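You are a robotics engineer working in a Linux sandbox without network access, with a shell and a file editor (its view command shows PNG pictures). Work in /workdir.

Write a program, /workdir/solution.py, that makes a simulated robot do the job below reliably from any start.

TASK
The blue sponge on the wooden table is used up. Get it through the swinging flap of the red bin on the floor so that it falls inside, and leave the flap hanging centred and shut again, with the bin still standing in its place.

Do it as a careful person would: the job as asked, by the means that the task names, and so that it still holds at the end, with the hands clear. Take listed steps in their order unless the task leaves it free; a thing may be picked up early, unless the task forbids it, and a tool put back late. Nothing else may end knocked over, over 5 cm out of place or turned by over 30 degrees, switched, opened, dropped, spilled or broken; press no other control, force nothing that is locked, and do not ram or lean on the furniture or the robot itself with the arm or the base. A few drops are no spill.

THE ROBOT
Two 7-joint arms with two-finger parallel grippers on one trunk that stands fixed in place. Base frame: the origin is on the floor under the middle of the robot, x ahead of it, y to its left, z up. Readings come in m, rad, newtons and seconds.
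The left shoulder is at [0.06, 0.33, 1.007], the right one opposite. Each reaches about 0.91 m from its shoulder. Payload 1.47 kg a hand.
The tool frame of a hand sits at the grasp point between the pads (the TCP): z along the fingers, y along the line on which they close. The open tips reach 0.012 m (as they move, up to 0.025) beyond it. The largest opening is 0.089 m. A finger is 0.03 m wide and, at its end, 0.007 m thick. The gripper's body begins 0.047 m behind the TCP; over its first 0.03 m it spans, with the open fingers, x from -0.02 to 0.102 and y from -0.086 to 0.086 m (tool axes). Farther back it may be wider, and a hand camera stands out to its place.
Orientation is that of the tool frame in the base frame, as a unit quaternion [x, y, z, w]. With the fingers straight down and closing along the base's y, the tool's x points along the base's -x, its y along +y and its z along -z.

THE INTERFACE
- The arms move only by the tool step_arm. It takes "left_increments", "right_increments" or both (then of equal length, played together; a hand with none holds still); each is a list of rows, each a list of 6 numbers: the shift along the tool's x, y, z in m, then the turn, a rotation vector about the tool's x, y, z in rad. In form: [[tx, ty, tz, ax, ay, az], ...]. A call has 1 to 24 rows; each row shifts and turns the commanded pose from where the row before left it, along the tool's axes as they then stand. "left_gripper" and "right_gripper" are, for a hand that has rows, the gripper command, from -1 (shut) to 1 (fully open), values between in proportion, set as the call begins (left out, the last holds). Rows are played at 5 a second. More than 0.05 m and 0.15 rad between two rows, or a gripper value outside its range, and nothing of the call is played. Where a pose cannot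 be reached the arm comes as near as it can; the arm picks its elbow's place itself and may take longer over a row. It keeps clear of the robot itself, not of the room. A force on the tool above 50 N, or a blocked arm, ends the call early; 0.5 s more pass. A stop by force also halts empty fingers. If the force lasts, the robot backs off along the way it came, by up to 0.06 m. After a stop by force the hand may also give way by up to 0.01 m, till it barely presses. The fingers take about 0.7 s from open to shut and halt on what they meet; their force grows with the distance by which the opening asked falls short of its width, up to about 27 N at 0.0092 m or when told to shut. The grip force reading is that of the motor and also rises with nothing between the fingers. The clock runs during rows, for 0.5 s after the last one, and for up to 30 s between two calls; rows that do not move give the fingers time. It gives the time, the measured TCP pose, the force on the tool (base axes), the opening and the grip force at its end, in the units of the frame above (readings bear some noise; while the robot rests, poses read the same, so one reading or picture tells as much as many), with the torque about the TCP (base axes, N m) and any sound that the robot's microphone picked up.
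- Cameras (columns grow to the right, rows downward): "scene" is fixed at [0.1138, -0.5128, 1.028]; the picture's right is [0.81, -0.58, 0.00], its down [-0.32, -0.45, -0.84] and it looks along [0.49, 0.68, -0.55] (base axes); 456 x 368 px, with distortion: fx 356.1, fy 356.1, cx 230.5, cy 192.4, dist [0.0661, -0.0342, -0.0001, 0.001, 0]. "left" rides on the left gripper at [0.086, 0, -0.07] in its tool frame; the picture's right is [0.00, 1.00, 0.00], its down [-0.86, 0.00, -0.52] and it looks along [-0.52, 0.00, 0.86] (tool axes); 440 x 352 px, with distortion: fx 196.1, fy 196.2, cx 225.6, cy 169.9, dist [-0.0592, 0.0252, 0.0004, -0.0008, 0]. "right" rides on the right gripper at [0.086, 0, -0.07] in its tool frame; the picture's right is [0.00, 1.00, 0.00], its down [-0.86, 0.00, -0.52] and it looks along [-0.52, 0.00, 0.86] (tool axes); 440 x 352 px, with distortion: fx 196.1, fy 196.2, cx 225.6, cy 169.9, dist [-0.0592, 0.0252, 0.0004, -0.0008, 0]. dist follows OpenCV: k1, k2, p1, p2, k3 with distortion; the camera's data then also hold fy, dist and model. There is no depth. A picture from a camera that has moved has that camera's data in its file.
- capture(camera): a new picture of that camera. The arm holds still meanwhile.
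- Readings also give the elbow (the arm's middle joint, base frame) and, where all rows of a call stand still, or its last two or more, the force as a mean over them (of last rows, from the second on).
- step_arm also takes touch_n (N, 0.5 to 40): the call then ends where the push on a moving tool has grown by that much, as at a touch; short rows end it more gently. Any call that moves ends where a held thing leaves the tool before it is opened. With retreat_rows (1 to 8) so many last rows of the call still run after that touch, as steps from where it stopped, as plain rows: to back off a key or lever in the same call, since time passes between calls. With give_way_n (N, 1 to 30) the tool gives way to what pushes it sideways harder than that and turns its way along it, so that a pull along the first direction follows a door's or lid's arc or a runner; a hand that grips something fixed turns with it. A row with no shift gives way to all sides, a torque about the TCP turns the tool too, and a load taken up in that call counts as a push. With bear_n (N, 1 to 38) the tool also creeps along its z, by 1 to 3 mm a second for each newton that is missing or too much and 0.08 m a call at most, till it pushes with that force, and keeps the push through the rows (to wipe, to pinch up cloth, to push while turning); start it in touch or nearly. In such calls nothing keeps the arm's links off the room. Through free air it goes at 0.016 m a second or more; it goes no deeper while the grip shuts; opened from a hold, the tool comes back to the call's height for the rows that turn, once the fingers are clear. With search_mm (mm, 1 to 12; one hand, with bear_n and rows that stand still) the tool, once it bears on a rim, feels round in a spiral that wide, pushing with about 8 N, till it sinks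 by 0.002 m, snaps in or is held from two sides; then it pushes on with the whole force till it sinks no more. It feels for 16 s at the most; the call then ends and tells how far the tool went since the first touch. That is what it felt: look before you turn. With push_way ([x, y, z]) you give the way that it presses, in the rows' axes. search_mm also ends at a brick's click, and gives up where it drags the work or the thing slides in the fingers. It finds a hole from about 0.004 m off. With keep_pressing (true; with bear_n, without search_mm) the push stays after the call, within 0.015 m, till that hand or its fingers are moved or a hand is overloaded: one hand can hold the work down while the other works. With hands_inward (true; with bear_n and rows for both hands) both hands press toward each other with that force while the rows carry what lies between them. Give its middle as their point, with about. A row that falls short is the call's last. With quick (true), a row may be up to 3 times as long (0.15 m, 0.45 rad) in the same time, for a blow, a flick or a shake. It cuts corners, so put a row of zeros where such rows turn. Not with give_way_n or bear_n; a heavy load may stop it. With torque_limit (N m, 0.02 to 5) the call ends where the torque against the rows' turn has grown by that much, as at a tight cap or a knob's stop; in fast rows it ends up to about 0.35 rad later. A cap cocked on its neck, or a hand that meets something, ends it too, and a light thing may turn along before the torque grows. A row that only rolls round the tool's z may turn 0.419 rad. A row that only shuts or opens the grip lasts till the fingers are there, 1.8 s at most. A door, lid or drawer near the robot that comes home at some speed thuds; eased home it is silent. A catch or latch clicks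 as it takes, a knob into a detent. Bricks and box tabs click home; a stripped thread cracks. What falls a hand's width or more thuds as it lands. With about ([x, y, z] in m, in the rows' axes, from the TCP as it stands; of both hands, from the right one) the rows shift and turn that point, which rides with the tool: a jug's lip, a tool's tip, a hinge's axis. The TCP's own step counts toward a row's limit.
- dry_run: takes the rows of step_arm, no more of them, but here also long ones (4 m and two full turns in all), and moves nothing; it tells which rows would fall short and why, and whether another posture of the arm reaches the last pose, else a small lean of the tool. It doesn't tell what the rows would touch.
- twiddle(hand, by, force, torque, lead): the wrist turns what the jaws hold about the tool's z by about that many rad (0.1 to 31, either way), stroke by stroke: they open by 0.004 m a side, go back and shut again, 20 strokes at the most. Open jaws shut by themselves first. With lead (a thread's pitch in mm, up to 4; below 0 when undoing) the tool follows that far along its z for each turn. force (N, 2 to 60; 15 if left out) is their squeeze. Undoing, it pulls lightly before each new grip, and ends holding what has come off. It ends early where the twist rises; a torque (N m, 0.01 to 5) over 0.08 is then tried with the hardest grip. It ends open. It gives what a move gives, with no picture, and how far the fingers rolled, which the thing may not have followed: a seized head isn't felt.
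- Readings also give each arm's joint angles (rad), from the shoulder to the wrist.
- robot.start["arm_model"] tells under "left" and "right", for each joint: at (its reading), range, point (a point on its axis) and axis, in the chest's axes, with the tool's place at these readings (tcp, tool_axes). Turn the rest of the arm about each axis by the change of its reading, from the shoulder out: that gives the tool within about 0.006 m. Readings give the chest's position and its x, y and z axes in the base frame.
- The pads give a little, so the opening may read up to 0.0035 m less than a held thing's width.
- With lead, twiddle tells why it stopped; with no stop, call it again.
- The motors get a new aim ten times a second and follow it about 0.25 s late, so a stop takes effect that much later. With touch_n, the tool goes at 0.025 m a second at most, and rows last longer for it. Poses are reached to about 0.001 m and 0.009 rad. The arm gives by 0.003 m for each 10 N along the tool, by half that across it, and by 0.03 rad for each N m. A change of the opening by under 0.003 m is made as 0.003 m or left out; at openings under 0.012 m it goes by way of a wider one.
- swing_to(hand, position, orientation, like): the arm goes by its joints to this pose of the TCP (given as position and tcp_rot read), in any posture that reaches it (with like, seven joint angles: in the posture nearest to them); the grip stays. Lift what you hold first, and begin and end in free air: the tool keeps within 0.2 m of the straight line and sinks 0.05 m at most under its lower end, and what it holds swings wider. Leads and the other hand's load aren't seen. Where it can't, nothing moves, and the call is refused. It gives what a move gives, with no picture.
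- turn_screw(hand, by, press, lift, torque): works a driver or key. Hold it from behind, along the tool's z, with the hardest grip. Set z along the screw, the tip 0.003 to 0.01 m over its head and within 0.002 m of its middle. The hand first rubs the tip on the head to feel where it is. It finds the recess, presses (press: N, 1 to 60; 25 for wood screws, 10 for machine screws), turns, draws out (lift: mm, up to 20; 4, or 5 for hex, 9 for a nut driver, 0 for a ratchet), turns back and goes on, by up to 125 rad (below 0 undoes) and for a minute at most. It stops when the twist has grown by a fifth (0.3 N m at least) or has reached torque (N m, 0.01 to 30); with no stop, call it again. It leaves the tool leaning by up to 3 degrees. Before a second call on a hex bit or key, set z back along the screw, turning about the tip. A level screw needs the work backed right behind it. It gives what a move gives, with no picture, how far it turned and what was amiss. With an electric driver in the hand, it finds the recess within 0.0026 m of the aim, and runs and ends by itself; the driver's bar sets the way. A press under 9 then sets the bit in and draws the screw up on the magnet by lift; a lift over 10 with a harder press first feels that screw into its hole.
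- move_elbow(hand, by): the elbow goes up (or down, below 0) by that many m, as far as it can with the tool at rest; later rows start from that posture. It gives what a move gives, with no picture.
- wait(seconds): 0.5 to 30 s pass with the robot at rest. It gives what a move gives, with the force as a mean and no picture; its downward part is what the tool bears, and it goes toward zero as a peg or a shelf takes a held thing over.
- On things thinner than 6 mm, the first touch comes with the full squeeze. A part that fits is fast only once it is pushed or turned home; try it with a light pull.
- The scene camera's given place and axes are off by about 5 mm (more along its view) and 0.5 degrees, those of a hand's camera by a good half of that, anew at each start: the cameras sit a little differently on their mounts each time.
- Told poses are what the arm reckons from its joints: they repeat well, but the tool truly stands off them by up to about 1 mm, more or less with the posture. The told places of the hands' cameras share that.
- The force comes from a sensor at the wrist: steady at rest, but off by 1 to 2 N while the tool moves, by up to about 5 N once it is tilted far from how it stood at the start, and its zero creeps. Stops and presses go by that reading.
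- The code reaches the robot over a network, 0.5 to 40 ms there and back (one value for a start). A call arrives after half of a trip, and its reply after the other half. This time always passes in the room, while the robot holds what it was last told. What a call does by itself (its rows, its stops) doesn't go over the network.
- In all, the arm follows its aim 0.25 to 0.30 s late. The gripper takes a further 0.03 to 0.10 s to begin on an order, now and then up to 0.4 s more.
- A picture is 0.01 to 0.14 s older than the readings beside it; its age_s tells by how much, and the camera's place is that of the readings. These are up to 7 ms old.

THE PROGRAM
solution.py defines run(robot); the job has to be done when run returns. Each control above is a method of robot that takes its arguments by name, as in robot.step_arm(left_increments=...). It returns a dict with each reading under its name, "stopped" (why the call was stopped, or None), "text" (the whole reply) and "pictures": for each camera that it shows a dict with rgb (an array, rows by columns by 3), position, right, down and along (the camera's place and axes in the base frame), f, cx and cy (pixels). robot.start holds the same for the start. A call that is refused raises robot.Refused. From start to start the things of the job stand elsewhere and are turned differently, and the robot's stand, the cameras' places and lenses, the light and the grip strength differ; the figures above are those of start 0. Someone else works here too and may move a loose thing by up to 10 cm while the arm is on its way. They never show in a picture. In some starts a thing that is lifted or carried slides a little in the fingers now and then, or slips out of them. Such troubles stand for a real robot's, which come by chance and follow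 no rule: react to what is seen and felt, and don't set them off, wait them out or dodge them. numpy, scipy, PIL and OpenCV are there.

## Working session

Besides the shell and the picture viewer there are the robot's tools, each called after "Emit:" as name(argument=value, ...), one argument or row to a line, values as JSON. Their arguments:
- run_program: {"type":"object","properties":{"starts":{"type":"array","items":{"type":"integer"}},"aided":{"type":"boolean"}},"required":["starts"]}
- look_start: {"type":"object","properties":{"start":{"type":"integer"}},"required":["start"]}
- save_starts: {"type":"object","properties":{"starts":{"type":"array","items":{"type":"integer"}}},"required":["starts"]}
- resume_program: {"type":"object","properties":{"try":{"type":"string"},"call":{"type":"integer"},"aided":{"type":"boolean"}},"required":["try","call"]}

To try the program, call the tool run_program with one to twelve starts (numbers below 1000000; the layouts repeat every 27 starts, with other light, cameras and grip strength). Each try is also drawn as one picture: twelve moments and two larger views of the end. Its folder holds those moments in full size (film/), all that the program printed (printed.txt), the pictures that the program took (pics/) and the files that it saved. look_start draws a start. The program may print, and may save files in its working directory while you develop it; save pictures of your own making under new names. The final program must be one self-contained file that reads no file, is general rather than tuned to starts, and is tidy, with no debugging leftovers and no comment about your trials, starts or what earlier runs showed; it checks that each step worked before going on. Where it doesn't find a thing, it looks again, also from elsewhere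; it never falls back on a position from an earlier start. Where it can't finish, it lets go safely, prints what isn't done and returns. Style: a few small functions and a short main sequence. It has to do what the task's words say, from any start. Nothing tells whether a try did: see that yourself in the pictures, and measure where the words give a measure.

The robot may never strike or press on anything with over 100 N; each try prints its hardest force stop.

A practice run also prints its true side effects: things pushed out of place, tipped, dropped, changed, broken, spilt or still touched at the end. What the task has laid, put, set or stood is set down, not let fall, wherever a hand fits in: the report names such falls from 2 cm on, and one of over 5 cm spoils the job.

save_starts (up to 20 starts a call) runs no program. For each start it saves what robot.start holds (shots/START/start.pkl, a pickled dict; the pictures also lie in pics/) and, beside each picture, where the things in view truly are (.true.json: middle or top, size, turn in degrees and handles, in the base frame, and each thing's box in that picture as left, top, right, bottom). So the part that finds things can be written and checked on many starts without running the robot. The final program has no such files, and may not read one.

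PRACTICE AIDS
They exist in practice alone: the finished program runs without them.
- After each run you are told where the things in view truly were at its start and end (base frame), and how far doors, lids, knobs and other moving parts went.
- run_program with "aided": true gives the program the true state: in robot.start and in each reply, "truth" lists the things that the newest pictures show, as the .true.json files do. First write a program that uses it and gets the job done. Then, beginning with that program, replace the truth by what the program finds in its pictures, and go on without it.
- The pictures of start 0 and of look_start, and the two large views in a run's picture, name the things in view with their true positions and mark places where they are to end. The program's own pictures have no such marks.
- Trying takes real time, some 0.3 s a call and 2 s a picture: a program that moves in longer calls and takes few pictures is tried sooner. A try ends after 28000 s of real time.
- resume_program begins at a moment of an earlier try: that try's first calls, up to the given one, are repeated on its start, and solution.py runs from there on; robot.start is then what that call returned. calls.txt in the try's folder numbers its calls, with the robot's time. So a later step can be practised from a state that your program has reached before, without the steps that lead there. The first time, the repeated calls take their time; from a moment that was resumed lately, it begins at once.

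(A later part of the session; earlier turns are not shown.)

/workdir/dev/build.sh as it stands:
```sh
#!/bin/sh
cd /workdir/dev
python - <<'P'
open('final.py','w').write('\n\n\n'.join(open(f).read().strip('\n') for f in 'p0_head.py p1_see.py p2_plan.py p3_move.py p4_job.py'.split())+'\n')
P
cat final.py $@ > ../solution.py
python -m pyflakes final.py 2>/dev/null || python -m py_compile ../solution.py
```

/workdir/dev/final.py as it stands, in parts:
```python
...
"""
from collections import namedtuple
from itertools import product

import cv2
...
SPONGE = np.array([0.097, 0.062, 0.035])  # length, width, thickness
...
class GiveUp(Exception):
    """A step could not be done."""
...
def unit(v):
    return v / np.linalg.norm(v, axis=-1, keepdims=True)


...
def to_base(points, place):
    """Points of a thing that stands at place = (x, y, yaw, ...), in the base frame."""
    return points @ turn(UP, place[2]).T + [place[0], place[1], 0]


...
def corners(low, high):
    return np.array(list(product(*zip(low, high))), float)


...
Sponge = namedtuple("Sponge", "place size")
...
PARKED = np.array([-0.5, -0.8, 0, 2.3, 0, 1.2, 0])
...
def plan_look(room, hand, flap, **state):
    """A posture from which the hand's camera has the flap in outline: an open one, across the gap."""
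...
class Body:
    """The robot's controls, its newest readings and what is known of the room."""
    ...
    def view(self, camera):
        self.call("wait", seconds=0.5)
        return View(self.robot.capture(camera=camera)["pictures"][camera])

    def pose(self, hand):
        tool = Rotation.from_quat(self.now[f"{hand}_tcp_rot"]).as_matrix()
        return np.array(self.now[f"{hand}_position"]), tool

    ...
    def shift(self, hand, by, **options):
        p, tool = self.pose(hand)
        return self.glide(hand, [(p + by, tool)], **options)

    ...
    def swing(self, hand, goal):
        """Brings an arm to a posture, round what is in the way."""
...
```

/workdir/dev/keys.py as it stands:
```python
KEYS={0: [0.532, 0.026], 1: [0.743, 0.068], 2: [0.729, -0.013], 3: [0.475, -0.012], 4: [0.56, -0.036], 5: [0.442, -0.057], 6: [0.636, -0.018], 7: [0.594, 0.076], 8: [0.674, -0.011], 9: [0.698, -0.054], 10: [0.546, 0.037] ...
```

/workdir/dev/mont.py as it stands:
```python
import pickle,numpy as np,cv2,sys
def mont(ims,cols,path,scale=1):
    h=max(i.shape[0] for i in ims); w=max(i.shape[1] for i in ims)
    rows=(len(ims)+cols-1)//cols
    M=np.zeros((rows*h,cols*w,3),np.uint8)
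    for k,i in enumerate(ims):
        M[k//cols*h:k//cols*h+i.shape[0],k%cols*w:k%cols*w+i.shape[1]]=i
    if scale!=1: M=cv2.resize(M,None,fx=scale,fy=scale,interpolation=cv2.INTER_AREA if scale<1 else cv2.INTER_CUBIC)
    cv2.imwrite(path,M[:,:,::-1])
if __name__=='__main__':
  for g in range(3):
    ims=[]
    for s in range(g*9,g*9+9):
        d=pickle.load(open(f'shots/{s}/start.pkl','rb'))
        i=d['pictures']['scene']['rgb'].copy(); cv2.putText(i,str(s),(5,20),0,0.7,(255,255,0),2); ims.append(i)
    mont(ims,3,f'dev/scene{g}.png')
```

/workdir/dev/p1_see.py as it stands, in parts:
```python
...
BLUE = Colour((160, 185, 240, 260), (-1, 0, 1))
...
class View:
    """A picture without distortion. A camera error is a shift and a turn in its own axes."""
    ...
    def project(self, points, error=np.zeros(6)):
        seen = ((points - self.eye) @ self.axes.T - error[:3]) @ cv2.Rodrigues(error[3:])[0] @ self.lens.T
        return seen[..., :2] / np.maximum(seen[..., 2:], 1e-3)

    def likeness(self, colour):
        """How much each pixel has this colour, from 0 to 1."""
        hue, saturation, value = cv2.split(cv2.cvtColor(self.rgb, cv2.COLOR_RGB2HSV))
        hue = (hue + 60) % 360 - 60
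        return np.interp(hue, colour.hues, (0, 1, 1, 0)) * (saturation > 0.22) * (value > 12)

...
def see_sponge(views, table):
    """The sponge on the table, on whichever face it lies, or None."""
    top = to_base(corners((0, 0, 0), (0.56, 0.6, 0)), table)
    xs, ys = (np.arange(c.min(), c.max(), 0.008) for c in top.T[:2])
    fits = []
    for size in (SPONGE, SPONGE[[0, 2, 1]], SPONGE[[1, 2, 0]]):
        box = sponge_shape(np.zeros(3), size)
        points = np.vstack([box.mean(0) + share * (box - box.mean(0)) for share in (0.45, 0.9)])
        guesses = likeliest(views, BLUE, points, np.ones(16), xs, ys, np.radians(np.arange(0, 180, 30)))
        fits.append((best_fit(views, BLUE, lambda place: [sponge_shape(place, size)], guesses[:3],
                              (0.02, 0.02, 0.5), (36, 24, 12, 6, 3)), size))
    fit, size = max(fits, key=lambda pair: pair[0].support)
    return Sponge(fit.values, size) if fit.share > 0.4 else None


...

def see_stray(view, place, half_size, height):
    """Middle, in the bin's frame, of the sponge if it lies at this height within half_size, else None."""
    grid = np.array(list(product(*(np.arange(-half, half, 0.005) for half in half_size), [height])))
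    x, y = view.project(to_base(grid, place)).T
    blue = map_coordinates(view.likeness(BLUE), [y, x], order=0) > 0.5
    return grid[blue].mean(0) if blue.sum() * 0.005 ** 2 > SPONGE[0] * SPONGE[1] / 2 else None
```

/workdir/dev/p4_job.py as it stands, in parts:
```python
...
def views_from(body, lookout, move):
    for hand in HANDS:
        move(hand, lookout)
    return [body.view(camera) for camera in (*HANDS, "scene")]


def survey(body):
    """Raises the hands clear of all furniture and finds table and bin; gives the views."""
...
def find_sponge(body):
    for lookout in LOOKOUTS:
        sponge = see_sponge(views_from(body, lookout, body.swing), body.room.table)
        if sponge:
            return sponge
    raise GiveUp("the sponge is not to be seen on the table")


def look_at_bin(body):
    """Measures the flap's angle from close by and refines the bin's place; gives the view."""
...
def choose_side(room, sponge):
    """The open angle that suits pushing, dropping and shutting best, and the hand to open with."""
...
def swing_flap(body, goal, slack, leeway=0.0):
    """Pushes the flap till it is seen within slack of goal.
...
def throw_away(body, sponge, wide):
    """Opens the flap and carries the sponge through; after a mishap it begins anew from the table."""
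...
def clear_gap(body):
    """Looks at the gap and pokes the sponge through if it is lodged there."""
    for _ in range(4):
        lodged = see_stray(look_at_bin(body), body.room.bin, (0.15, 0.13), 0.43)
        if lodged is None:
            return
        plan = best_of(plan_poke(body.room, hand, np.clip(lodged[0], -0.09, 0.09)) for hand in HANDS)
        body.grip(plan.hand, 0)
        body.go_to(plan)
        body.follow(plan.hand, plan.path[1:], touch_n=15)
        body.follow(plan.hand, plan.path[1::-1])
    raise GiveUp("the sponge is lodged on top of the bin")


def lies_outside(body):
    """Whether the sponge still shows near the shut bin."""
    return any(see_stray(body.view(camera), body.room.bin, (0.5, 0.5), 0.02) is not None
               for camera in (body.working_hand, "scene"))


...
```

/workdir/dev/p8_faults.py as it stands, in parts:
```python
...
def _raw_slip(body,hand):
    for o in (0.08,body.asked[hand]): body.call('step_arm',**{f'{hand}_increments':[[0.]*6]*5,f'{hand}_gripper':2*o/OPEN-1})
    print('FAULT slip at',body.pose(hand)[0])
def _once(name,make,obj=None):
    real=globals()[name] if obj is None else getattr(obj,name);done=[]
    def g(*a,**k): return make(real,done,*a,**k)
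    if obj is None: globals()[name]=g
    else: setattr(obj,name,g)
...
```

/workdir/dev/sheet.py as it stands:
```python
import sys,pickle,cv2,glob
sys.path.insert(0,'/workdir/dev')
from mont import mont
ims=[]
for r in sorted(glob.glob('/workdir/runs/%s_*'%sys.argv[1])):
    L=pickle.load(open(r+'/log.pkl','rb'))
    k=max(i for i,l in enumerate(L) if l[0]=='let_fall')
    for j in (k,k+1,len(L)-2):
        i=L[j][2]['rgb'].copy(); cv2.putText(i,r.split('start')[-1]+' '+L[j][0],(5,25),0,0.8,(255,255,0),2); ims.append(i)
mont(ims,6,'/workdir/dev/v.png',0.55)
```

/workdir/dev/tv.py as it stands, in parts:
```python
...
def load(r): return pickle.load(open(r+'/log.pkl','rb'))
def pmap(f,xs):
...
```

Emit:
run_program(
  starts=[54,57,58,60,61,64,65,26,67,74,55,71],
  aided=true,
)

```text
start 54: the program ran to its end; ended at 245 s after 143 calls; force stops 0; side effects: none; picture: runs/026_start54/film.png
truly, at the start (base frame, m): sponge middle [0.6, 0.32, 0.838]; oily rag bin middle [0.532, 0.026, 0.249], turned 175.0 degrees; drum pump crank middle [0.629, -0.4, 0.789], turned to 0.0 degrees (shut 0.0, open 360.0); oily rag bin flap middle [0.532, 0.028, 0.456], turned to 0.0 degrees (shut 0.0, open -62.0)
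truly, at the end (base frame, m): sponge middle [0.561, 0.065, 0.022]; oily rag bin middle [0.532, 0.026, 0.249], turned 175.0 degrees; oily rag bin flap middle [0.532, 0.028, 0.456], turned to 0.1 degrees (shut 0.0, open -62.0); drum pump crank middle [0.629, -0.4, 0.789], turned to 0.0 degrees (shut 0.0, open 360.0)
truly, parts that move: drum pump crank turns from 0 (shut) to 360 (open) degrees: 0 at the start, 0 to 0 on the way, 0 at the end; oily rag bin flap turns from 0 (shut) to -62 (open) degrees: 0 at the start, -57 to 0.1 on the way, 0.1 at the end
layout 0
[4] table (383 195 -0.2) 0.80
[4] bin (532 26 -4.3 0.7) 0.69 true flap 0.0
[4] sponge (597 322 90.0) 0.035 [0.91 0.27 0.19]
[5] bin (535 25 -4.8 0.3) 0.80 true flap 0.0
[5]   push right -3.5 aim 58.0
[6] bin (534 24 -5.1 57.4) 0.84 true flap -57.0
[7] sponge (601 317 89.8) 0.035 [0.83 0.41 0.62]
[8] sponge (601 317 89.8) 0.035 [0.81 0.42 0.62]
[10]   picked left -4.3 opening 0.0292
FAULT slip at [ 0.479 -0.095  0.672]
[10]   NOT DELIVERED
[13] sponge None None [0.1  0.31 0.24]
[16] sponge None None [0.15 0.17 0.12]
[19] sponge None None [0.19 0.1  0.1 ]
The sponge is not known to be in the bin: the sponge is not to be seen on the table.
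[20] bin (532 24 -4.8 57.4) 0.82 true flap -57.0
[20]   push left -3.4 aim 3.0
[21] bin (533 23 -4.6 3.9) 0.78 true flap -3.8
[21]   push left -3.4 aim -0.9
[22] bin (533 23 -4.7 0.3) 0.79 true flap 0.1
clock 245.2

start 57: the program ran to its end; ended at 257 s after 143 calls; force stops 0; side effects: none; picture: runs/026_start57/film.png
truly, at the start (base frame, m): sponge middle [0.6, 0.32, 0.838]; oily rag bin middle [0.475, -0.012, 0.249], turned 9.0 degrees; drum pump crank middle [0.629, -0.4, 0.789], turned to 0.0 degrees (shut 0.0, open 360.0); oily rag bin flap middle [0.475, -0.014, 0.456], turned to 0.0 degrees (shut 0.0, open -62.0)
truly, at the end (base frame, m): oily rag bin middle [0.475, -0.012, 0.249], turned 9.0 degrees; oily rag bin flap middle [0.475, -0.015, 0.456], turned to -0.6 degrees (shut 0.0, open -62.0); drum pump crank middle [0.629, -0.4, 0.789], turned to 0.0 degrees (shut 0.0, open 360.0)
truly, parts that move: drum pump crank turns from 0 (shut) to 360 (open) degrees: 0 at the start, 0 to 0 on the way, 0 at the end; oily rag bin flap turns from 0 (shut) to -62 (open) degrees: 0 at the start, -0.6 to 58.1 on the way, -0.6 at the end
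layout 3
[4] table (387 196 -0.2) 0.69
[4] bin (477 -9 8.9 -0.3) 0.81 true flap 0.0
[4] sponge (602 322 90.1) 0.035 [0.95 0.4  0.33]
[5] bin (477 -18 9.1 0.8) 0.79 true flap 0.0
[5]   push right -3.5 aim 58.0
[6] bin (478 -19 9.1 58.4) 0.76 true flap 58.1
[7] sponge (597 319 90.0) 0.035 [0.82 0.43 0.63]
[8] sponge (598 318 89.9) 0.035 [0.83 0.4  0.62]
[10]   picked left -4.3 opening 0.0299
FAULT slip at [0.596 0.318 0.952]
[10]   NOT DELIVERED
[13] sponge (591 330 93.7) 0.035 [0.96 0.43 0.42]
[14] sponge (585 328 93.6) 0.035 [0.81 0.4  0.63]
[15] sponge (585 327 93.7) 0.035 [0.81 0.44 0.63]
[17]   picked left -4.3 opening 0.0302
[19] bin (473 -12 9.2 57.8) 0.82 true flap 58.0
[19]   push left -3.4 aim 3.0
[20] bin (474 -13 9.3 3.4) 0.86 true flap 3.3
[20]   push left -3.4 aim -0.4
[21] bin (474 -13 9.2 -0.4) 0.87 true flap -0.6
clock 257.3

start 58: the program ran to its end; ended at 202 s after 106 calls; force stops 0; side effects: none; picture: runs/026_start58/film.png
truly, at the start (base frame, m): sponge middle [0.6, 0.32, 0.838]; oily rag bin middle [0.56, -0.036, 0.249], turned 146.0 degrees; drum pump crank middle [0.629, -0.4, 0.789], turned to 0.0 degrees (shut 0.0, open 360.0); oily rag bin flap middle [0.561, -0.034, 0.456], turned to 0.0 degrees (shut 0.0, open -62.0)
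truly, at the end (base frame, m): oily rag bin middle [0.56, -0.036, 0.249], turned 146.0 degrees; oily rag bin flap middle [0.562, -0.034, 0.456], turned to -1.8 degrees (shut 0.0, open -62.0); drum pump crank middle [0.629, -0.4, 0.789], turned to 0.0 degrees (shut 0.0, open 360.0)
truly, parts that move: drum pump crank turns from 0 (shut) to 360 (open) degrees: 0 at the start, 0 to 0 on the way, 0 at the end; oily rag bin flap turns from 0 (shut) to -62 (open) degrees: 0 at the start, -56.8 to 0 on the way, -1.8 at the end
layout 4
[4] table (387 196 -0.0) 0.83
[4] bin (561 -37 146.0 -3.7) 0.71 true flap 0.0
[4] sponge (602 322 89.4) 0.035 [0.91 0.32 0.31]
[5] bin (561 -35 146.2 -0.2) 0.78 true flap 0.0
[5]   push right -3.4 aim -58.0
[6] bin (561 -34 146.1 -56.7) 0.85 true flap -56.7
FAULT believed [0.662 0.252 1.961]
[7] sponge (603 320 89.7) 0.035 [0.95 0.32 0.45]
[8] sponge (603 318 89.9) 0.035 [0.84 0.4  0.64]
[10]   picked left -4.3 opening 0.0293
[12] bin (563 -38 146.0 -56.8) 0.84 true flap -56.7
[12]   push left -3.4 aim -3.0
[13] bin (564 -37 146.3 -3.4) 0.79 true flap -3.9
[13]   push left -3.4 aim 0.4
[14] bin (564 -37 146.1 -1.1) 0.80 true flap -1.8
clock 202.0

start 60: the program ran to its end; ended at 207 s after 110 calls; force stops 0; side effects: none; picture: runs/026_start60/film.png
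truly, at the start (base frame, m): sponge middle [0.6, 0.32, 0.838]; oily rag bin middle [0.636, -0.018, 0.249], turned -106.0 degrees; drum pump crank middle [0.629, -0.4, 0.789], turned to 0.0 degrees (shut 0.0, open 360.0); oily rag bin flap middle [0.634, -0.018, 0.456], turned to 0.0 degrees (shut 0.0, open -62.0)
truly, at the end (base frame, m): sponge middle [0.669, -0.023, 0.022]; oily rag bin middle [0.636, -0.018, 0.249], turned -106.0 degrees; oily rag bin flap middle [0.635, -0.018, 0.455], turned to 1.6 degrees (shut 0.0, open -62.0); blunt centre punch middle [0.625, 0.55, 0.826], turned -88.0 degrees; drum pump crank middle [0.629, -0.4, 0.789], turned to 0.0 degrees (shut 0.0, open 360.0)
truly, parts that move: drum pump crank turns from 0 (shut) to 360 (open) degrees: 0 at the start, 0 to 0 on the way, 0 at the end; oily rag bin flap turns from 0 (shut) to -62 (open) degrees: 0 at the start, 0 to 59.3 on the way, 1.6 at the end
layout 6
[4] table (385 197 -0.2) 0.76
[4] bin (637 -18 73.7 -4.4) 0.69 true flap 0.0
[4] sponge (600 319 89.6) 0.035 [0.91 0.39 0.28]
[5] bin (638 -21 73.5 1.5) 0.84 true flap 0.0
[5]   push right -3.7 aim -58.0
[6] bin (638 -21 73.3 -58.0) 0.82 true flap 59.3
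[7] sponge (600 321 90.1) 0.035 [0.81 0.34 0.64]
[9]   picked left -4.3 opening 0.0296
    glide step_arm t=136 stopped: stopped in row 4 (left hand): the force on the tool changed by as much as was asked; the commanded pose now lies on the row's line, as far along as the tool got heard: None
FAULT lodged
[10] bin (639 -20 73.8 -58.5) 0.87 true flap 59.2
[10]   push right -3.6 aim -3.0
[11] bin (638 -22 73.6 -5.0) 0.85 true flap 5.8
[11]   push right -3.6 aim 2.0
[12] bin (638 -21 73.5 -0.5) 0.83 true flap 1.6
clock 206.5

start 61: the program ran to its end; ended at 217 s after 117 calls; force stops 0; side effects: none; picture: runs/026_start61/film.png
truly, at the start (base frame, m): sponge middle [0.6, 0.37, 0.838]; oily rag bin middle [0.594, 0.076, 0.249], turned 17.0 degrees; drum pump crank middle [0.629, -0.35, 0.789], turned to 0.0 degrees (shut 0.0, open 360.0); oily rag bin flap middle [0.595, 0.074, 0.456], turned to 0.0 degrees (shut 0.0, open -62.0)
truly, at the end (base frame, m): oily rag bin middle [0.594, 0.076, 0.249], turned 17.0 degrees; oily rag bin flap middle [0.595, 0.074, 0.456], turned to 1.1 degrees (shut 0.0, open -62.0); drum pump crank middle [0.629, -0.35, 0.789], turned to 0.0 degrees (shut 0.0, open 360.0)
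truly, parts that move: drum pump crank turns from 0 (shut) to 360 (open) degrees: 0 at the start, 0 to 0 on the way, 0 at the end; oily rag bin flap turns from 0 (shut) to -62 (open) degrees: 0 at the start, 0 to 59.6 on the way, 1.1 at the end
layout 7
[4] table (385 242 -0.3) 0.77
[4] bin (593 77 16.6 -2.5) 0.75 true flap 0.0
[4] sponge (600 370 89.7) 0.035 [0.89 0.24 0.19]
[5] bin (595 75 16.9 0.0) 0.80 true flap 0.0
[5]   push right -3.9 aim 58.0
[6] bin (595 74 17.0 59.4) 0.82 true flap 59.6
[7] sponge (596 370 89.6) 0.035 [0.85 0.42 0.64]
FAULT late [0.646 0.42  1.565]
[8] sponge (595 369 89.9) 0.035 [0.92 0.31 0.47]
FAULT late [0.645 0.419 1.569]
[9] sponge_in_place False 0.07
[10] sponge (595 369 89.9) 0.035 [0.9  0.35 0.48]
[11] sponge (595 371 89.7) 0.035 [0.85 0.42 0.64]
[13]   picked left -4.3 opening 0.0290
[15] bin (598 79 16.5 59.4) 0.82 true flap 59.6
[15]   push left -3.4 aim 3.0
[16] bin (599 78 16.5 3.7) 0.84 true flap 4.0
[16]   push left -3.4 aim -0.7
[17] bin (598 79 16.4 1.0) 0.78 true flap 1.1
clock 216.8

start 64: the program ran to its end; ended at 211 s after 112 calls; force stops 0; side effects: none; picture: runs/026_start64/film.png
truly, at the start (base frame, m): sponge middle [0.6, 0.32, 0.838]; oily rag bin middle [0.546, 0.037, 0.249], turned 33.0 degrees; drum pump crank middle [0.629, -0.4, 0.789], turned to 0.0 degrees (shut 0.0, open 360.0); oily rag bin flap middle [0.547, 0.035, 0.456], turned to 0.0 degrees (shut 0.0, open -62.0)
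truly, at the end (base frame, m): sponge middle [0.571, -0.015, 0.022]; oily rag bin middle [0.546, 0.037, 0.249], turned 33.0 degrees; oily rag bin flap middle [0.547, 0.035, 0.456], turned to 0.4 degrees (shut 0.0, open -62.0); drum pump crank middle [0.629, -0.4, 0.789], turned to 0.0 degrees (shut 0.0, open 360.0)
truly, parts that move: drum pump crank turns from 0 (shut) to 360 (open) degrees: 0 at the start, 0 to 0 on the way, 0 at the end; oily rag bin flap turns from 0 (shut) to -62 (open) degrees: 0 at the start, 0 to 57.6 on the way, 0.4 at the end
layout 10
[4] table (386 197 -0.2) 0.78
[4] bin (545 36 32.4 -3.3) 0.76 true flap 0.0
[4] sponge (598 321 89.3) 0.035 [0.91 0.39 0.2 ]
[5] bin (547 39 32.7 -0.2) 0.83 true flap 0.0
[5]   push right -3.6 aim 58.0
FAULT bin believed [ 0.596 -0.023  0.666  1.012]
[6] bin None 0.16 true flap 57.6
[7] bin (548 40 32.8 57.0) 0.70 true flap 57.6
[8] sponge (597 321 89.8) 0.035 [0.83 0.4  0.64]
[10]   picked left -4.3 opening 0.0292
[12] bin (548 41 32.6 57.4) 0.76 true flap 57.6
[12]   push left -3.4 aim 3.0
[13] bin (548 41 32.6 4.3) 0.80 true flap 4.6
[13]   push left -3.4 aim -1.3
[14] bin (548 41 32.7 0.2) 0.79 true flap 0.4
clock 210.9

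start 65: the program ran to its end; ended at 229 s after 116 calls; force stops 0; side effects: none; picture: runs/026_start65/film.png
truly, at the start (base frame, m): sponge middle [0.65, 0.37, 0.838]; oily rag bin middle [0.548, -0.003, 0.249], turned -151.0 degrees; drum pump crank middle [0.679, -0.35, 0.789], turned to 0.0 degrees (shut 0.0, open 360.0); oily rag bin flap middle [0.547, -0.001, 0.456], turned to 0.0 degrees (shut 0.0, open -62.0)
truly, at the end (base frame, m): oily rag bin middle [0.548, -0.003, 0.249], turned -151.0 degrees; oily rag bin flap middle [0.547, -0.001, 0.456], turned to -0.4 degrees (shut 0.0, open -62.0)
truly, parts that move: drum pump crank turns from 0 (shut) to 360 (open) degrees: 0 at the start, 0 to 0 on the way, 0 at the end; oily rag bin flap turns from 0 (shut) to -62 (open) degrees: 0 at the start, -0.4 to 59.3 on the way, -0.4 at the end
layout 11
[4] table (437 245 -0.1) 0.71
[4] bin (549 -5 28.4 -1.2) 0.73 true flap 0.0
[4] sponge (652 369 90.0) 0.035 [0.89 0.35 0.25]
[5] bin (548 -4 28.4 -1.6) 0.76 true flap 0.0
[5]   push left -3.6 aim -58.0
[6] bin (548 -4 28.6 -60.2) 0.75 true flap 59.3
[7] sponge (650 369 89.7) 0.035 [0.83 0.42 0.67]
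[9]   picked left -4.3 opening 0.0304
[11] bin (548 -5 28.5 -60.7) 0.81 true flap 59.3
[11]   push right -3.4 aim -3.0
[12] bin (549 -4 27.6 -4.4) 0.83 true flap 3.8
[12]   push right -3.4 aim 1.4
[13] bin (549 -4 27.9 -1.7) 0.82 true flap 0.6
[13]   push right -3.4 aim 3.1
[14] bin (549 -3 28.0 -0.6) 0.85 true flap -0.4
clock 228.7

start 26: the program ran to its end; ended at 162 s after 83 calls; force stops 0; side effects: none; picture: runs/026_start26/film.png
truly, at the start (base frame, m): sponge middle [0.6, 0.32, 0.838]; oily rag bin middle [0.754, 0.055, 0.249], turned -61.0 degrees; drum pump crank middle [0.629, -0.4, 0.789], turned to 0.0 degrees (shut 0.0, open 360.0); oily rag bin flap middle [0.752, 0.054, 0.456], turned to 0.0 degrees (shut 0.0, open -62.0)
truly, at the end (base frame, m): sponge middle [0.666, 0.09, 0.061]; oily rag bin middle [0.754, 0.055, 0.249], turned -61.0 degrees; oily rag bin flap middle [0.753, 0.054, 0.455], turned to 2.0 degrees (shut 0.0, open -62.0); drum pump crank middle [0.629, -0.4, 0.789], turned to 0.0 degrees (shut 0.0, open 360.0)
truly, parts that move: drum pump crank turns from 0 (shut) to 360 (open) degrees: 0 at the start, 0 to 0 on the way, 0 at the end; oily rag bin flap turns from 0 (shut) to -62 (open) degrees: 0 at the start, 0 to 58.3 on the way, 2 at the end
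layout 26
[4] table (387 201 -0.4) 0.76
[4] bin (755 57 118.1 -2.3) 0.72 true flap 0.0
[4] sponge (600 323 89.6) 0.035 [0.94 0.24 0.21]
[5] bin (756 62 117.7 -0.2) 0.85 true flap 0.0
[5]   push left -4.7 aim -58.0
[6] bin (753 60 117.9 -58.0) 0.83 true flap 58.3
[7] sponge (596 325 89.6) 0.035 [0.86 0.41 0.63]
[9]   picked left -4.3 opening 0.0309
FAULT lodged
[10] bin (754 56 118.1 -57.5) 0.91 true flap 58.3
[10]   push left -5.4 aim -3.0
[11] bin (753 54 117.9 -1.0) 0.86 true flap 2.0
clock 161.6

start 67: the program ran to its end; ended at 216 s after 111 calls; force stops 0; side effects: none; picture: runs/026_start67/film.png
truly, at the start (base frame, m): sponge middle [0.6, 0.37, 0.838]; oily rag bin middle [0.502, 0.096, 0.249], turned -11.0 degrees; drum pump crank middle [0.629, -0.35, 0.789], turned to 0.0 degrees (shut 0.0, open 360.0); oily rag bin flap middle [0.502, 0.094, 0.456], turned to 0.0 degrees (shut 0.0, open -62.0)
truly, at the end (base frame, m): sponge middle [0.442, 0.152, 0.037]; oily rag bin middle [0.502, 0.096, 0.249], turned -11.0 degrees; oily rag bin flap middle [0.502, 0.094, 0.456], turned to -0.1 degrees (shut 0.0, open -62.0); drum pump crank middle [0.629, -0.35, 0.789], turned to 0.0 degrees (shut 0.0, open 360.0); abrasive pad middle [0.47, 0.75, 0.831]
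truly, parts that move: drum pump crank turns from 0 (shut) to 360 (open) degrees: 0 at the start, 0 to 0 on the way, 0 at the end; oily rag bin flap turns from 0 (shut) to -62 (open) degrees: 0 at the start, -0.1 to 59.7 on the way, -0.1 at the end
layout 13
[4] table (384 245 -0.4) 0.63
[4] bin (503 100 -10.6 -1.7) 0.78 true flap 0.0
[4] sponge (600 372 90.1) 0.035 [0.9  0.38 0.26]
[5] bin (501 94 -10.5 0.5) 0.85 true flap 0.0
[5]   push left -3.5 aim 58.0
[6] bin (503 93 -10.3 59.6) 0.85 true flap 59.7
[7] sponge (603 373 89.9) 0.035 [0.86 0.42 0.65]
[9]   picked left -4.3 opening 0.0292
FAULT wrong held
[11] bin (500 95 -10.4 59.9) 0.76 true flap 59.7
[11] STRAY [-0.051 -0.067  0.43 ]
[11]   poke left -5.3 tip z 0.357
[11]   poke right -5.4 tip z 0.356
[12] bin (500 95 -10.4 59.9) 0.79 true flap 59.7
[12]   push right -3.5 aim 3.0
[13] bin (504 97 -10.9 5.5) 0.79 true flap 5.2
[13]   push right -3.5 aim -2.5
[14] bin (504 96 -11.1 0.2) 0.82 true flap -0.1
clock 216.1

start 74: the program ran to its end; ended at 282 s after 159 calls; force stops 0; side effects: none; picture: runs/026_start74/film.png
truly, at the start (base frame, m): sponge middle [0.933, 0.014, 0.838]; oily rag bin middle [0.467, 0.006, 0.249], turned -153.0 degrees; drum pump crank middle [0.445, -0.516, 0.789], turned to 0.0 degrees (shut 0.0, open 360.0); oily rag bin flap middle [0.466, 0.008, 0.456], turned to 0.0 degrees (shut 0.0, open -62.0)
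truly, at the end (base frame, m): oily rag bin middle [0.467, 0.006, 0.249], turned -153.0 degrees; oily rag bin flap middle [0.466, 0.009, 0.456], turned to -1.6 degrees (shut 0.0, open -62.0); drum pump crank middle [0.445, -0.516, 0.789], turned to 0.0 degrees (shut 0.0, open 360.0)
truly, parts that move: drum pump crank turns from 0 (shut) to 360 (open) degrees: 0 at the start, 0 to 0 on the way, 0 at the end; oily rag bin flap turns from 0 (shut) to -62 (open) degrees: 0 at the start, -58 to 0 on the way, -1.6 at the end
layout 20
[4] table (699 81 -45.0) 0.50
[4] bin (466 6 27.8 -5.6) 0.80 true flap 0.0
[4] sponge (932 11 45.1) 0.035 [0.76 0.34 0.24]
[5] bin (466 8 27.9 0.1) 0.82 true flap 0.0
[5]   push right -3.6 aim 58.0
[6] bin (467 8 27.1 57.7) 0.80 true flap -58.0
[7] sponge (930 13 45.1) 0.035 [0.78 0.36 0.45]
[10] sponge (841 65 59.5) 0.035 [0.89 0.47 0.63]
[11] sponge (842 63 59.5) 0.035 [0.8  0.4  0.57]
[13]   picked right -7.4 opening 0.0288
FAULT slip at [0.806 0.012 0.935]
[13]   NOT DELIVERED
[16] sponge (794 3 59.1) 0.035 [0.76 0.34 0.42]
[17] sponge (805 10 57.7) 0.035 [0.83 0.46 0.63]
[18] sponge (805 11 57.5) 0.035 [0.79 0.47 0.64]
[20] sponge_in_place True 0.57
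[20]   picked right -5.5 opening 0.0284
[21] bin_in_place True 0.40
[22] bin (465 8 27.5 58.2) 0.78 true flap -58.0
[22]   push left -3.4 aim 3.0
[23] bin (469 3 27.7 3.3) 0.86 true flap -3.9
[23]   push left -3.4 aim -0.3
[24] bin (466 3 27.7 0.8) 0.81 true flap -1.6
clock 281.9

start 55: the program ran to its end; ended at 320 s after 181 calls; force stops 0; side effects: none; picture: runs/026_start55/film.png
truly, at the start (base frame, m): sponge middle [0.65, 0.32, 0.838]; oily rag bin middle [0.743, 0.068, 0.249], turned -93.0 degrees; drum pump crank middle [0.679, -0.4, 0.789], turned to 0.0 degrees (shut 0.0, open 360.0); oily rag bin flap middle [0.741, 0.068, 0.456], turned to 0.0 degrees (shut 0.0, open -62.0)
truly, at the end (base frame, m): sponge middle [0.773, 0.047, 0.022]; oily rag bin middle [0.743, 0.068, 0.249], turned -93.0 degrees; oily rag bin flap middle [0.741, 0.068, 0.456], turned to 0.8 degrees (shut 0.0, open -62.0); polishing compound middle [0.835, 0.32, 0.834], turned -90.0 degrees; abrasive pad middle [0.52, 0.7, 0.831]; polishing compound middle [0.895, 0.32, 0.834], turned -90.0 degrees
truly, parts that move: drum pump crank turns from 0 (shut) to 360 (open) degrees: 0 at the start, 0 to 0 on the way, 0 at the end; oily rag bin flap turns from 0 (shut) to -62 (open) degrees: 0 at the start, -1.5 to 56.9 on the way, 0.8 at the end
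layout 1
[4] table (433 200 -0.4) 0.73
[4] bin (740 66 86.9 0.5) 0.65 true flap 0.0
[4] sponge (650 321 89.2) 0.035 [0.93 0.33 0.3 ]
[5] bin (739 68 87.1 0.3) 0.88 true flap 0.0
[5]   push right -4.9 aim -58.0
[6] bin (738 67 86.8 -51.1) 0.82 true flap 51.7
[6]   push right -4.9 aim -64.9
[7] bin (738 67 86.9 -56.7) 0.85 true flap 56.9
[8] sponge (651 315 89.5) 0.035 [0.79 0.42 0.63]
[9] sponge (651 315 89.4) 0.035 [0.78 0.42 0.62]
[11]   picked left -4.3 opening 0.0304
FAULT lodged
[12] bin (740 63 86.8 -56.5) 0.88 true flap 56.9
[12]   push right -6.1 aim -3.0
[13] bin (739 67 86.9 -3.6) 0.87 true flap 3.9
[13]   push right -6.1 aim 0.6
    posture off 0.020 [ 0.859  1.263 -0.22   1.565  0.354 -0.211 -1.073] [ 0.003 -0.003 -0.047  0.018 -0.218 -0.002  0.227]
[14] bin (740 68 87.1 -2.4) 0.88 true flap 2.4
[14]   push right -6.1 aim 3.0
[15] bin (739 67 86.7 2.2) 0.86 true flap -1.5
[15]   push right -3.6 aim 0.7
[16] bin (738 68 86.9 2.0) 0.85 true flap -1.5
[16]   push right -3.6 aim -1.3
[17] bin (739 68 87.1 1.9) 0.86 true flap -1.5
[17]   push right -3.6 aim -3.2
[18] bin (738 67 86.9 1.5) 0.85 true flap -0.6
[18]   push right -3.6 aim -4.8
[19] bin (739 68 86.7 -0.3) 0.87 true flap 0.8
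clock 320.1

start 71: the program ran to its end; ended at 198 s after 104 calls; force stops 0; side effects: none; picture: runs/026_start71/film.png
truly, at the start (base frame, m): sponge middle [0.6, 0.32, 0.838]; oily rag bin middle [0.787, 0.037, 0.249], turned -35.0 degrees; drum pump crank middle [0.629, -0.4, 0.789], turned to 0.0 degrees (shut 0.0, open 360.0)
truly, at the end (base frame, m): oily rag bin middle [0.787, 0.037, 0.249], turned -35.0 degrees; oily rag bin flap middle [0.786, 0.035, 0.456], turned to -0.2 degrees (shut 0.0, open -62.0); drum pump crank middle [0.629, -0.4, 0.789], turned to 0.0 degrees (shut 0.0, open 360.0); polishing compound middle [0.785, 0.32, 0.834], turned -90.0 degrees; polishing compound middle [0.845, 0.32, 0.834], turned -90.0 degrees
truly, parts that move: drum pump crank turns from 0 (shut) to 360 (open) degrees: 0 at the start, 0 to 0 on the way, 0 at the end; oily rag bin flap turns from 0 (shut) to -62 (open) degrees: 0 at the start, -0.2 to 57.7 on the way, -0.2 at the end
layout 17
[4] table (386 196 0.1) 0.74
[4] bin (789 40 144.8 -0.2) 0.62
[4] sponge (601 324 89.9) 0.035 [0.91 0.36 0.17]
[5] bin (785 34 145.3 -0.2) 0.82 true flap 0.0
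[5]   push left -4.9 aim -58.0
[6] bin (786 33 145.1 -58.0) 0.84 true flap 57.7
FAULT believed [0.531 0.384 1.269]
[7] sponge (601 324 90.0) 0.035 [0.77 0.35 0.37]
[8] sponge (601 324 90.3) 0.035 [0.81 0.43 0.62]
[10]   picked left -4.3 opening 0.0304
[12] bin (784 33 145.2 -57.8) 0.80 true flap 57.7
[12]   push left -4.7 aim -3.0
[13] bin (786 33 145.1 -4.4) 0.87 true flap 4.0
[13]   push left -4.7 aim 1.4
[14] bin (785 34 145.2 0.1) 0.85 true flap -0.2
clock 198.2
```

```bash
cd /workdir/dev; cat > fsel.py <<'E'
def f_slip_beside():
    def m(real,done,body,hand,held):
        if not done:
            done.append(1);body.swing(hand,plan_look(body.room,hand,0,loaded=True).path[0])
            p=body.pose(hand)[0];d=p-[*body.room.bin[:2],p[2]];body.shift(hand,unit(d)*max(0,.27-np.linalg.norm(d)));_raw_slip(body,hand)
        return real(body,hand,held)
    _once('let_fall',m)
FAULTS={2:f_slip_beside,25:f_slip_beside,18:f_slip_beside}
E
./build.sh p9_debug.py p8_faults.py keys.py fsel.py
```

```text
(no output)
```

Emit:
run_program(
  starts=[56,79,72],
  aided=true,
)

```text
start 56: the program ran to its end; ended at 239 s after 143 calls; force stops 0; side effects: sponge on the floor; picture: runs/027_start56/film.png
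truly, at the start (base frame, m): sponge middle [0.6, 0.32, 0.838]; oily rag bin middle [0.729, -0.013, 0.249], turned -63.0 degrees; drum pump crank middle [0.629, -0.4, 0.789], turned to 0.0 degrees (shut 0.0, open 360.0)
truly, at the end (base frame, m): sponge middle [0.511, -0.064, 0.018]; oily rag bin middle [0.729, -0.013, 0.249], turned -63.0 degrees; oily rag bin flap middle [0.727, -0.014, 0.456], turned to 0.7 degrees (shut 0.0, open -62.0); drum pump crank middle [0.629, -0.4, 0.789], turned to 0.0 degrees (shut 0.0, open 360.0); polishing compound middle [0.785, 0.32, 0.834], turned -90.0 degrees
truly, parts that move: drum pump crank turns from 0 (shut) to 360 (open) degrees: 0 at the start, 0 to 0 on the way, 0 at the end; oily rag bin flap turns from 0 (shut) to -62 (open) degrees: 0 at the start, 0 to 61.7 on the way, 0.7 at the end
layout 2
[4] table (388 197 0.0) 0.76
[4] bin (731 -13 117.0 -4.3) 0.69
[4] sponge (601 321 89.8) 0.035 [0.94 0.26 0.29]
[5] bin (737 -10 117.7 0.5) 0.87 true flap 0.0
[5]   push left -4.4 aim -58.0
[6] bin (736 -10 117.7 -61.4) 0.84 true flap 61.7
[7] sponge (601 324 90.2) 0.035 [0.84 0.39 0.64]
[9]   picked left -4.3 opening 0.0300
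FAULT slip at [ 0.471 -0.073  0.686]
[9]   NOT DELIVERED
[12] sponge None None [0.14 0.21 0.17]
[15] sponge None None [0.25 0.23 0.21]
[18] sponge None None [0.25 0.3  0.19]
The sponge is not known to be in the bin: the sponge is not to be seen on the table.
[19] bin (737 -10 117.7 -61.2) 0.81 true flap 61.7
[19]   push left -4.7 aim -3.0
[20] bin (736 -9 117.5 -4.9) 0.86 true flap 5.2
[20]   push left -4.7 aim 1.9
[21] bin (737 -11 117.8 -0.4) 0.87 true flap 0.7
clock 238.6

start 79: the program ran to its end; ended at 238 s after 145 calls; force stops 0; side effects: sponge on the floor; picture: runs/027_start79/film.png
truly, at the start (base frame, m): sponge middle [0.764, 0.509, 0.838]; oily rag bin middle [0.762, 0.001, 0.249], turned 7.0 degrees; oily rag bin flap middle [0.762, -0.002, 0.456], turned to 0.0 degrees (shut 0.0, open -62.0)
truly, at the end (base frame, m): sponge middle [0.418, 0.147, 0.018]; oily rag bin middle [0.762, 0.001, 0.249], turned 7.0 degrees; oily rag bin flap middle [0.762, -0.002, 0.456], turned to -0.8 degrees (shut 0.0, open -62.0)
truly, parts that move: oily rag bin flap turns from 0 (shut) to -62 (open) degrees: 0 at the start, -62 to 0 on the way, -0.8 at the end
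layout 25
[4] table (692 276 45.2) 0.83
[4] bin (763 -0 6.3 0.6) 0.85 true flap 0.0
[4] sponge (764 509 134.8) 0.035 [0.84 0.56 0.35]
[5] bin (761 -2 6.6 0.6) 0.86 true flap 0.0
[5]   push left -4.4 aim -58.0
[6] bin (761 -0 6.7 -62.1) 0.83 true flap -62.0
[7] sponge (765 512 135.2) 0.035 [0.91 0.47 0.63]
[9]   picked left -4.8 opening 0.0293
FAULT slip at [0.607 0.221 0.644]
[9]   NOT DELIVERED
[12] sponge None None [0.17 0.27 0.31]
[15] sponge None None [0.27 0.23 0.22]
[18] sponge None None [0.15 0.31 0.34]
The sponge is not known to be in the bin: the sponge is not to be seen on the table.
[19] bin (761 -0 6.4 -61.4) 0.80 true flap -62.0
[19]   push right -3.5 aim -3.0
[20] bin (763 2 6.8 -4.9) 0.84 true flap -5.1
[20]   push right -3.5 aim 1.9
[21] bin (762 3 6.8 -0.6) 0.84 true flap -0.8
clock 238.4

start 72: the program ran to its end; ended at 250 s after 147 calls; force stops 0; side effects: sponge on the floor; picture: runs/027_start72/film.png
truly, at the start (base frame, m): sponge middle [0.6, 0.37, 0.838]; oily rag bin middle [0.62, 0.03, 0.249], turned -178.0 degrees; drum pump crank middle [0.629, -0.35, 0.789], turned to 0.0 degrees (shut 0.0, open 360.0); oily rag bin flap middle [0.62, 0.032, 0.456], turned to 0.0 degrees (shut 0.0, open -62.0)
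truly, at the end (base frame, m): sponge middle [0.465, -0.236, 0.033]; oily rag bin middle [0.62, 0.03, 0.249], turned -178.0 degrees; oily rag bin flap middle [0.62, 0.033, 0.456], turned to -0.9 degrees (shut 0.0, open -62.0); drum pump crank middle [0.629, -0.35, 0.789], turned to 0.0 degrees (shut 0.0, open 360.0); abrasive pad middle [0.47, 0.75, 0.831]; blunt centre punch middle [0.625, 0.6, 0.826], turned -88.0 degrees
truly, parts that move: drum pump crank turns from 0 (shut) to 360 (open) degrees: 0 at the start, 0 to 0 on the way, 0 at the end; oily rag bin flap turns from 0 (shut) to -62 (open) degrees: 0 at the start, -59.6 to 0 on the way, -0.9 at the end
layout 18
[4] table (384 246 -0.0) 0.70
[4] bin (621 32 1.5 -1.8) 0.73 true flap 0.0
[4] sponge (598 371 90.2) 0.035 [0.91 0.43 0.25]
[5] bin (619 32 1.5 -0.1) 0.79 true flap 0.0
[5]   push right -3.9 aim 58.0
[6] bin (620 30 1.1 60.5) 0.82 true flap -59.6
[7] sponge (598 370 89.9) 0.035 [0.86 0.41 0.65]
[9]   picked left -4.3 opening 0.0297
FAULT slip at [ 0.441 -0.172  0.677]
[9]   NOT DELIVERED
[12] sponge None None [0.21 0.16 0.15]
[15] sponge None None [0.26 0.33 0.38]
[18] sponge None None [0.23 0.31 0.25]
The sponge is not known to be in the bin: the sponge is not to be seen on the table.
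[19] bin (622 33 1.7 59.7) 0.82 true flap -59.6
[19]   push right -3.4 aim 3.0
[20] bin (621 31 1.4 4.8) 0.73 true flap -4.9
[20]   push right -3.4 aim -1.8
[21] bin (621 31 1.5 0.9) 0.79 true flap -0.9
clock 250.3
```

```bash
cd /workdir/dev; cat > /tmp/u3.py <<'E'
import sys;sys.path.insert(0,'/workdir/dev')
from tv import *
np.set_printoptions(precision=2)
def area(view,place,r,h=0.02):
    grid=np.array(list(product(np.arange(-r,r,.005),np.arange(-r,r,.005),[h])))
    x,y=view.project(to_base(grid,place)).T
    blue=map_coordinates(view.likeness(BLUE),[y,x],order=0)>.5
    return blue.sum()*.005**2/(SPONGE[0]*SPONGE[1])
ims=[]
for r in ('027_start56','027_start79','027_start72'):
    L=load('/workdir/runs/'+r)
    print(r,[(i,l[1][0],round(area(View(l[2]),L[-1][6],.5),2)) for i,l in enumerate(L) if i>9])
    for k in (10,11,-2,-1): ims.append(L[k][2]['rgb'])
mont(ims,4,'/workdir/dev/v.png',.8)
E
python /tmp/u3.py
```

```text
027_start56 [(10, 'l', np.float64(0.0)), (11, 'r', np.float64(0.8)), (12, 's', np.float64(0.11)), (13, 'l', np.float64(0.0)), (14, 'r', np.float64(0.74)), (15, 's', np.float64(0.11)), (16, 'l', np.float64(0.48)), (17, 'r', np.float64(0.84)), (18, 's', np.float64(0.11)), (19, 'l', np.float64(0.0)), (20, 'l', np.float64(0.0)), (21, 'l', np.float64(0.0)), (22, 'l', np.float64(0.0)), (23, 's', np.float64(0.11))]
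027_start79 [(10, 'l', np.float64(0.79)), (11, 'r', np.float64(0.81)), (12, 's', np.float64(0.0)), (13, 'l', np.float64(0.0)), (14, 'r', np.float64(0.78)), (15, 's', np.float64(0.0)), (16, 'l', np.float64(0.86)), (17, 'r', np.float64(0.85)), (18, 's', np.float64(0.0)), (19, 'l', np.float64(1.08)), (20, 'r', np.float64(0.17)), (21, 'r', np.float64(0.0)), (22, 'r', np.float64(0.0)), (23, 's', np.float64(0.0))]
027_start72 [(10, 'l', np.float64(0.28)), (11, 'r', np.float64(0.39)), (12, 's', np.float64(0.0)), (13, 'l', np.float64(0.0)), (14, 'r', np.float64(0.32)), (15, 's', np.float64(0.0)), (16, 'l', np.float64(0.54)), (17, 'r', np.float64(0.41)), (18, 's', np.float64(0.0)), (19, 'l', np.float64(0.52)), (20, 'r', np.float64(0.0)), (21, 'r', np.float64(0.0)), (22, 'r', np.float64(0.0)), (23, 's', np.float64(0.0))]
```

View /workdir/dev/v.png

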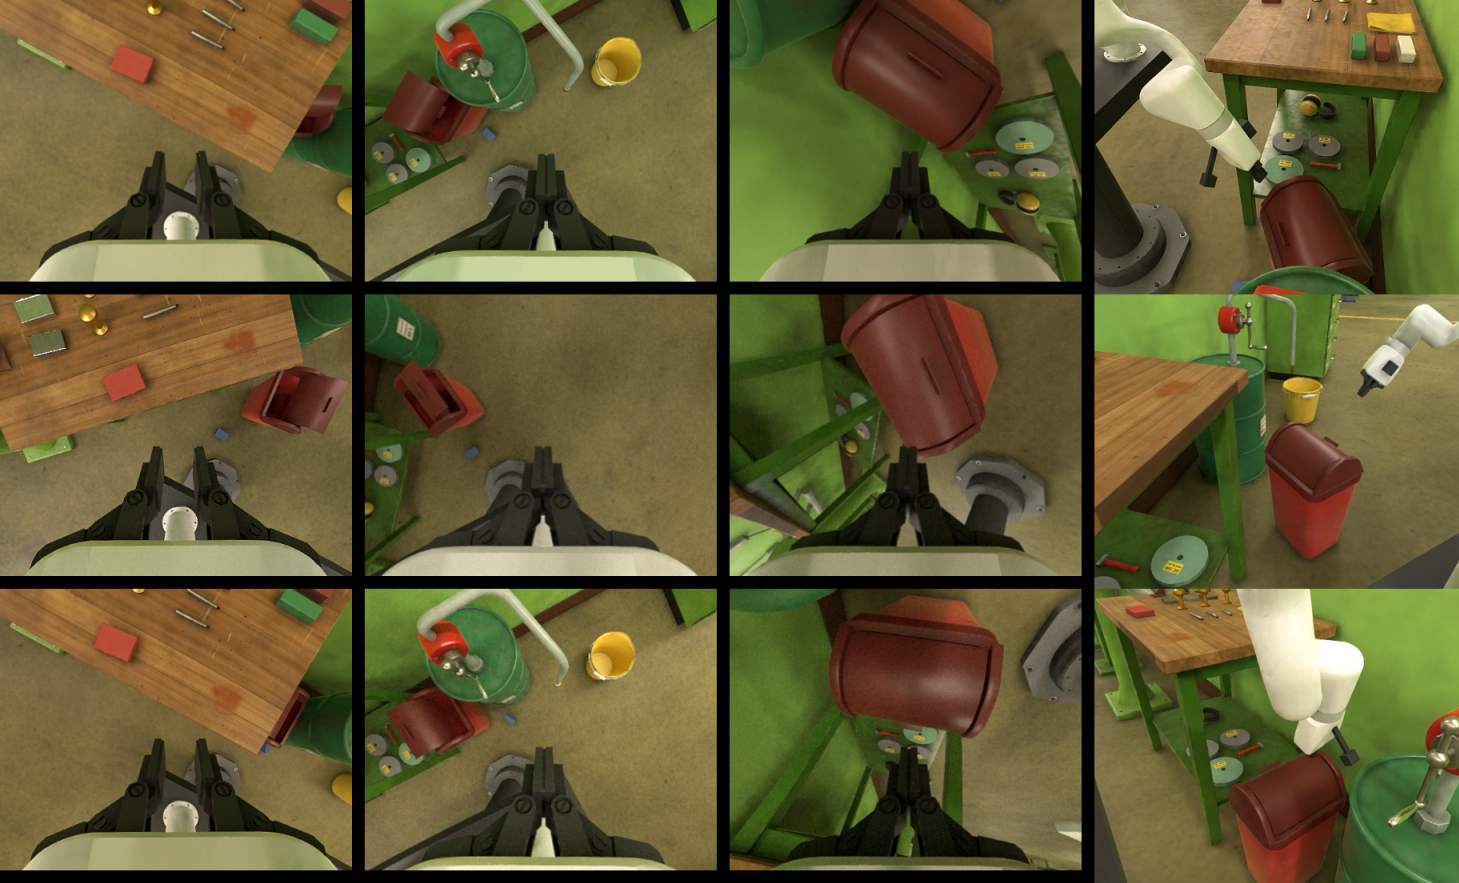

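```bash
cd /workdir/dev; python - <<'E'
s=open('p0_head.py').read()
s=s.replace("from collections import namedtuple\n","from collections import namedtuple\nfrom contextlib import contextmanager\n")
open('p0_head.py','w').write(s)
s=open('p1_see.py').read()
s=s.replace("Sponge(fit.values, size) if fit.share > 0.4 else","Sponge(fit.values, size) if fit.share > 0.5 else")
a=s.index("def see_stray(")
s=s[:a]+'''def see_stray(view, place, half_size, height, share):
    """Middle of the blue on a level patch round the bin, if it has this share of the sponge's area."""
    grid = np.array(list(product(*(np.arange(-half, half, 0.005) for half in half_size), [height])))
    x, y = view.project(to_base(grid, place)).T
    blue = map_coordinates(view.likeness(BLUE), [y, x], order=0) > 0.5
    return grid[blue].mean(0) if blue.sum() * 0.005 ** 2 > share * SPONGE[0] * SPONGE[1] else None
'''
open('p1_see.py','w').write(s)
s=open('p4_job.py').read()
s=s.replace("see_stray(look_at_bin(body), body.room.bin, (0.15, 0.13), 0.43)","see_stray(look_at_bin(body), body.room.bin, (0.15, 0.13), height=0.43, share=0.5)")
a=s.index("def lies_outside(")
s=s[:a]+'''def check_floor(body):
    """Parks both arms and makes sure that the sponge shows nowhere round the shut bin."""
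    for view in views_from(body, PARKED, body.swing):
        if see_stray(view, body.room.bin, (0.5, 0.5), height=0.02, share=0.25) is not None:
            raise GiveUp("it lies outside")


@contextmanager
def reporting(undone):
    """Ends the enclosed steps when one can't be done, and prints what is left undone."""
    try:
        yield
    except GiveUp as why:
        print(f"{undone}: {why}.")


def run(robot):
    body = Body(robot)
    with reporting("Nothing is done"):
        sponge = see_sponge(survey(body), body.room.table) or find_sponge(body)
        wide, body.working_hand = choose_side(body.room, sponge)
        look_at_bin(body)
        with reporting("The sponge is not delivered"):
            throw_away(body, sponge, wide)
        with reporting("The flap is not shut"):
            clear_gap(body)
            swing_flap(body, 0, slack=np.radians(1.5), leeway=np.radians(3))
            with reporting("The sponge is not known to be in the bin"):
                check_floor(body)
'''
open('p4_job.py','w').write(s)
s=open('sheet.py').read()
s=s.replace("len(L)-2):","len(L)-4):")
open('sheet.py','w').write(s)
E
cat > /tmp/u4.py <<'E'
import sys;sys.path.insert(0,'/workdir/dev')
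from tv import *
from kin import load as kl
np.set_printoptions(precision=2)
def area(view,place,sp,r=.5,h=0.02):
    grid=np.array(list(product(np.arange(-r,r,.005),np.arange(-r,r,.005),[h])))
    x,y=view.project(to_base(grid,place)).T
    m=view.likeness(BLUE).astype(np.float32)
    pts=view.project(corners((-.075,-.075,-.03),(.075,.075,.03))+sp)
    if np.abs(pts).max()<5000: cv2.fillConvexPoly(m,cv2.convexHull(pts.astype(np.int32)),0)
    return (map_coordinates(m,[y,x],order=0)>.5).sum()*.005**2/(SPONGE[0]*SPONGE[1])
def one(r):
    L=load(r);b=L[-1][6];sp=kl(int(r.split('start')[-1])%27)[1]['sponge']['centre']
    return r,np.array([area(View(l[2]),b,sp) for l in L[2:5]])
runs=[r for r in sorted(glob.glob('/workdir/runs/0*')) if r.split('/')[-1][:3] in ('014','015','016','017','018','021','022','023','025','026') and os.path.exists(r+'/log.pkl')]
R=pmap(one,runs);print(len(R))
for r,a in R:
    if a.max()>.03: print(r[-16:],a)
E
python /tmp/u4.py; ./build.sh p9_debug.py p8_faults.py keys.py fsel.py; awk 'length>110' final.py
```

```text
94
```

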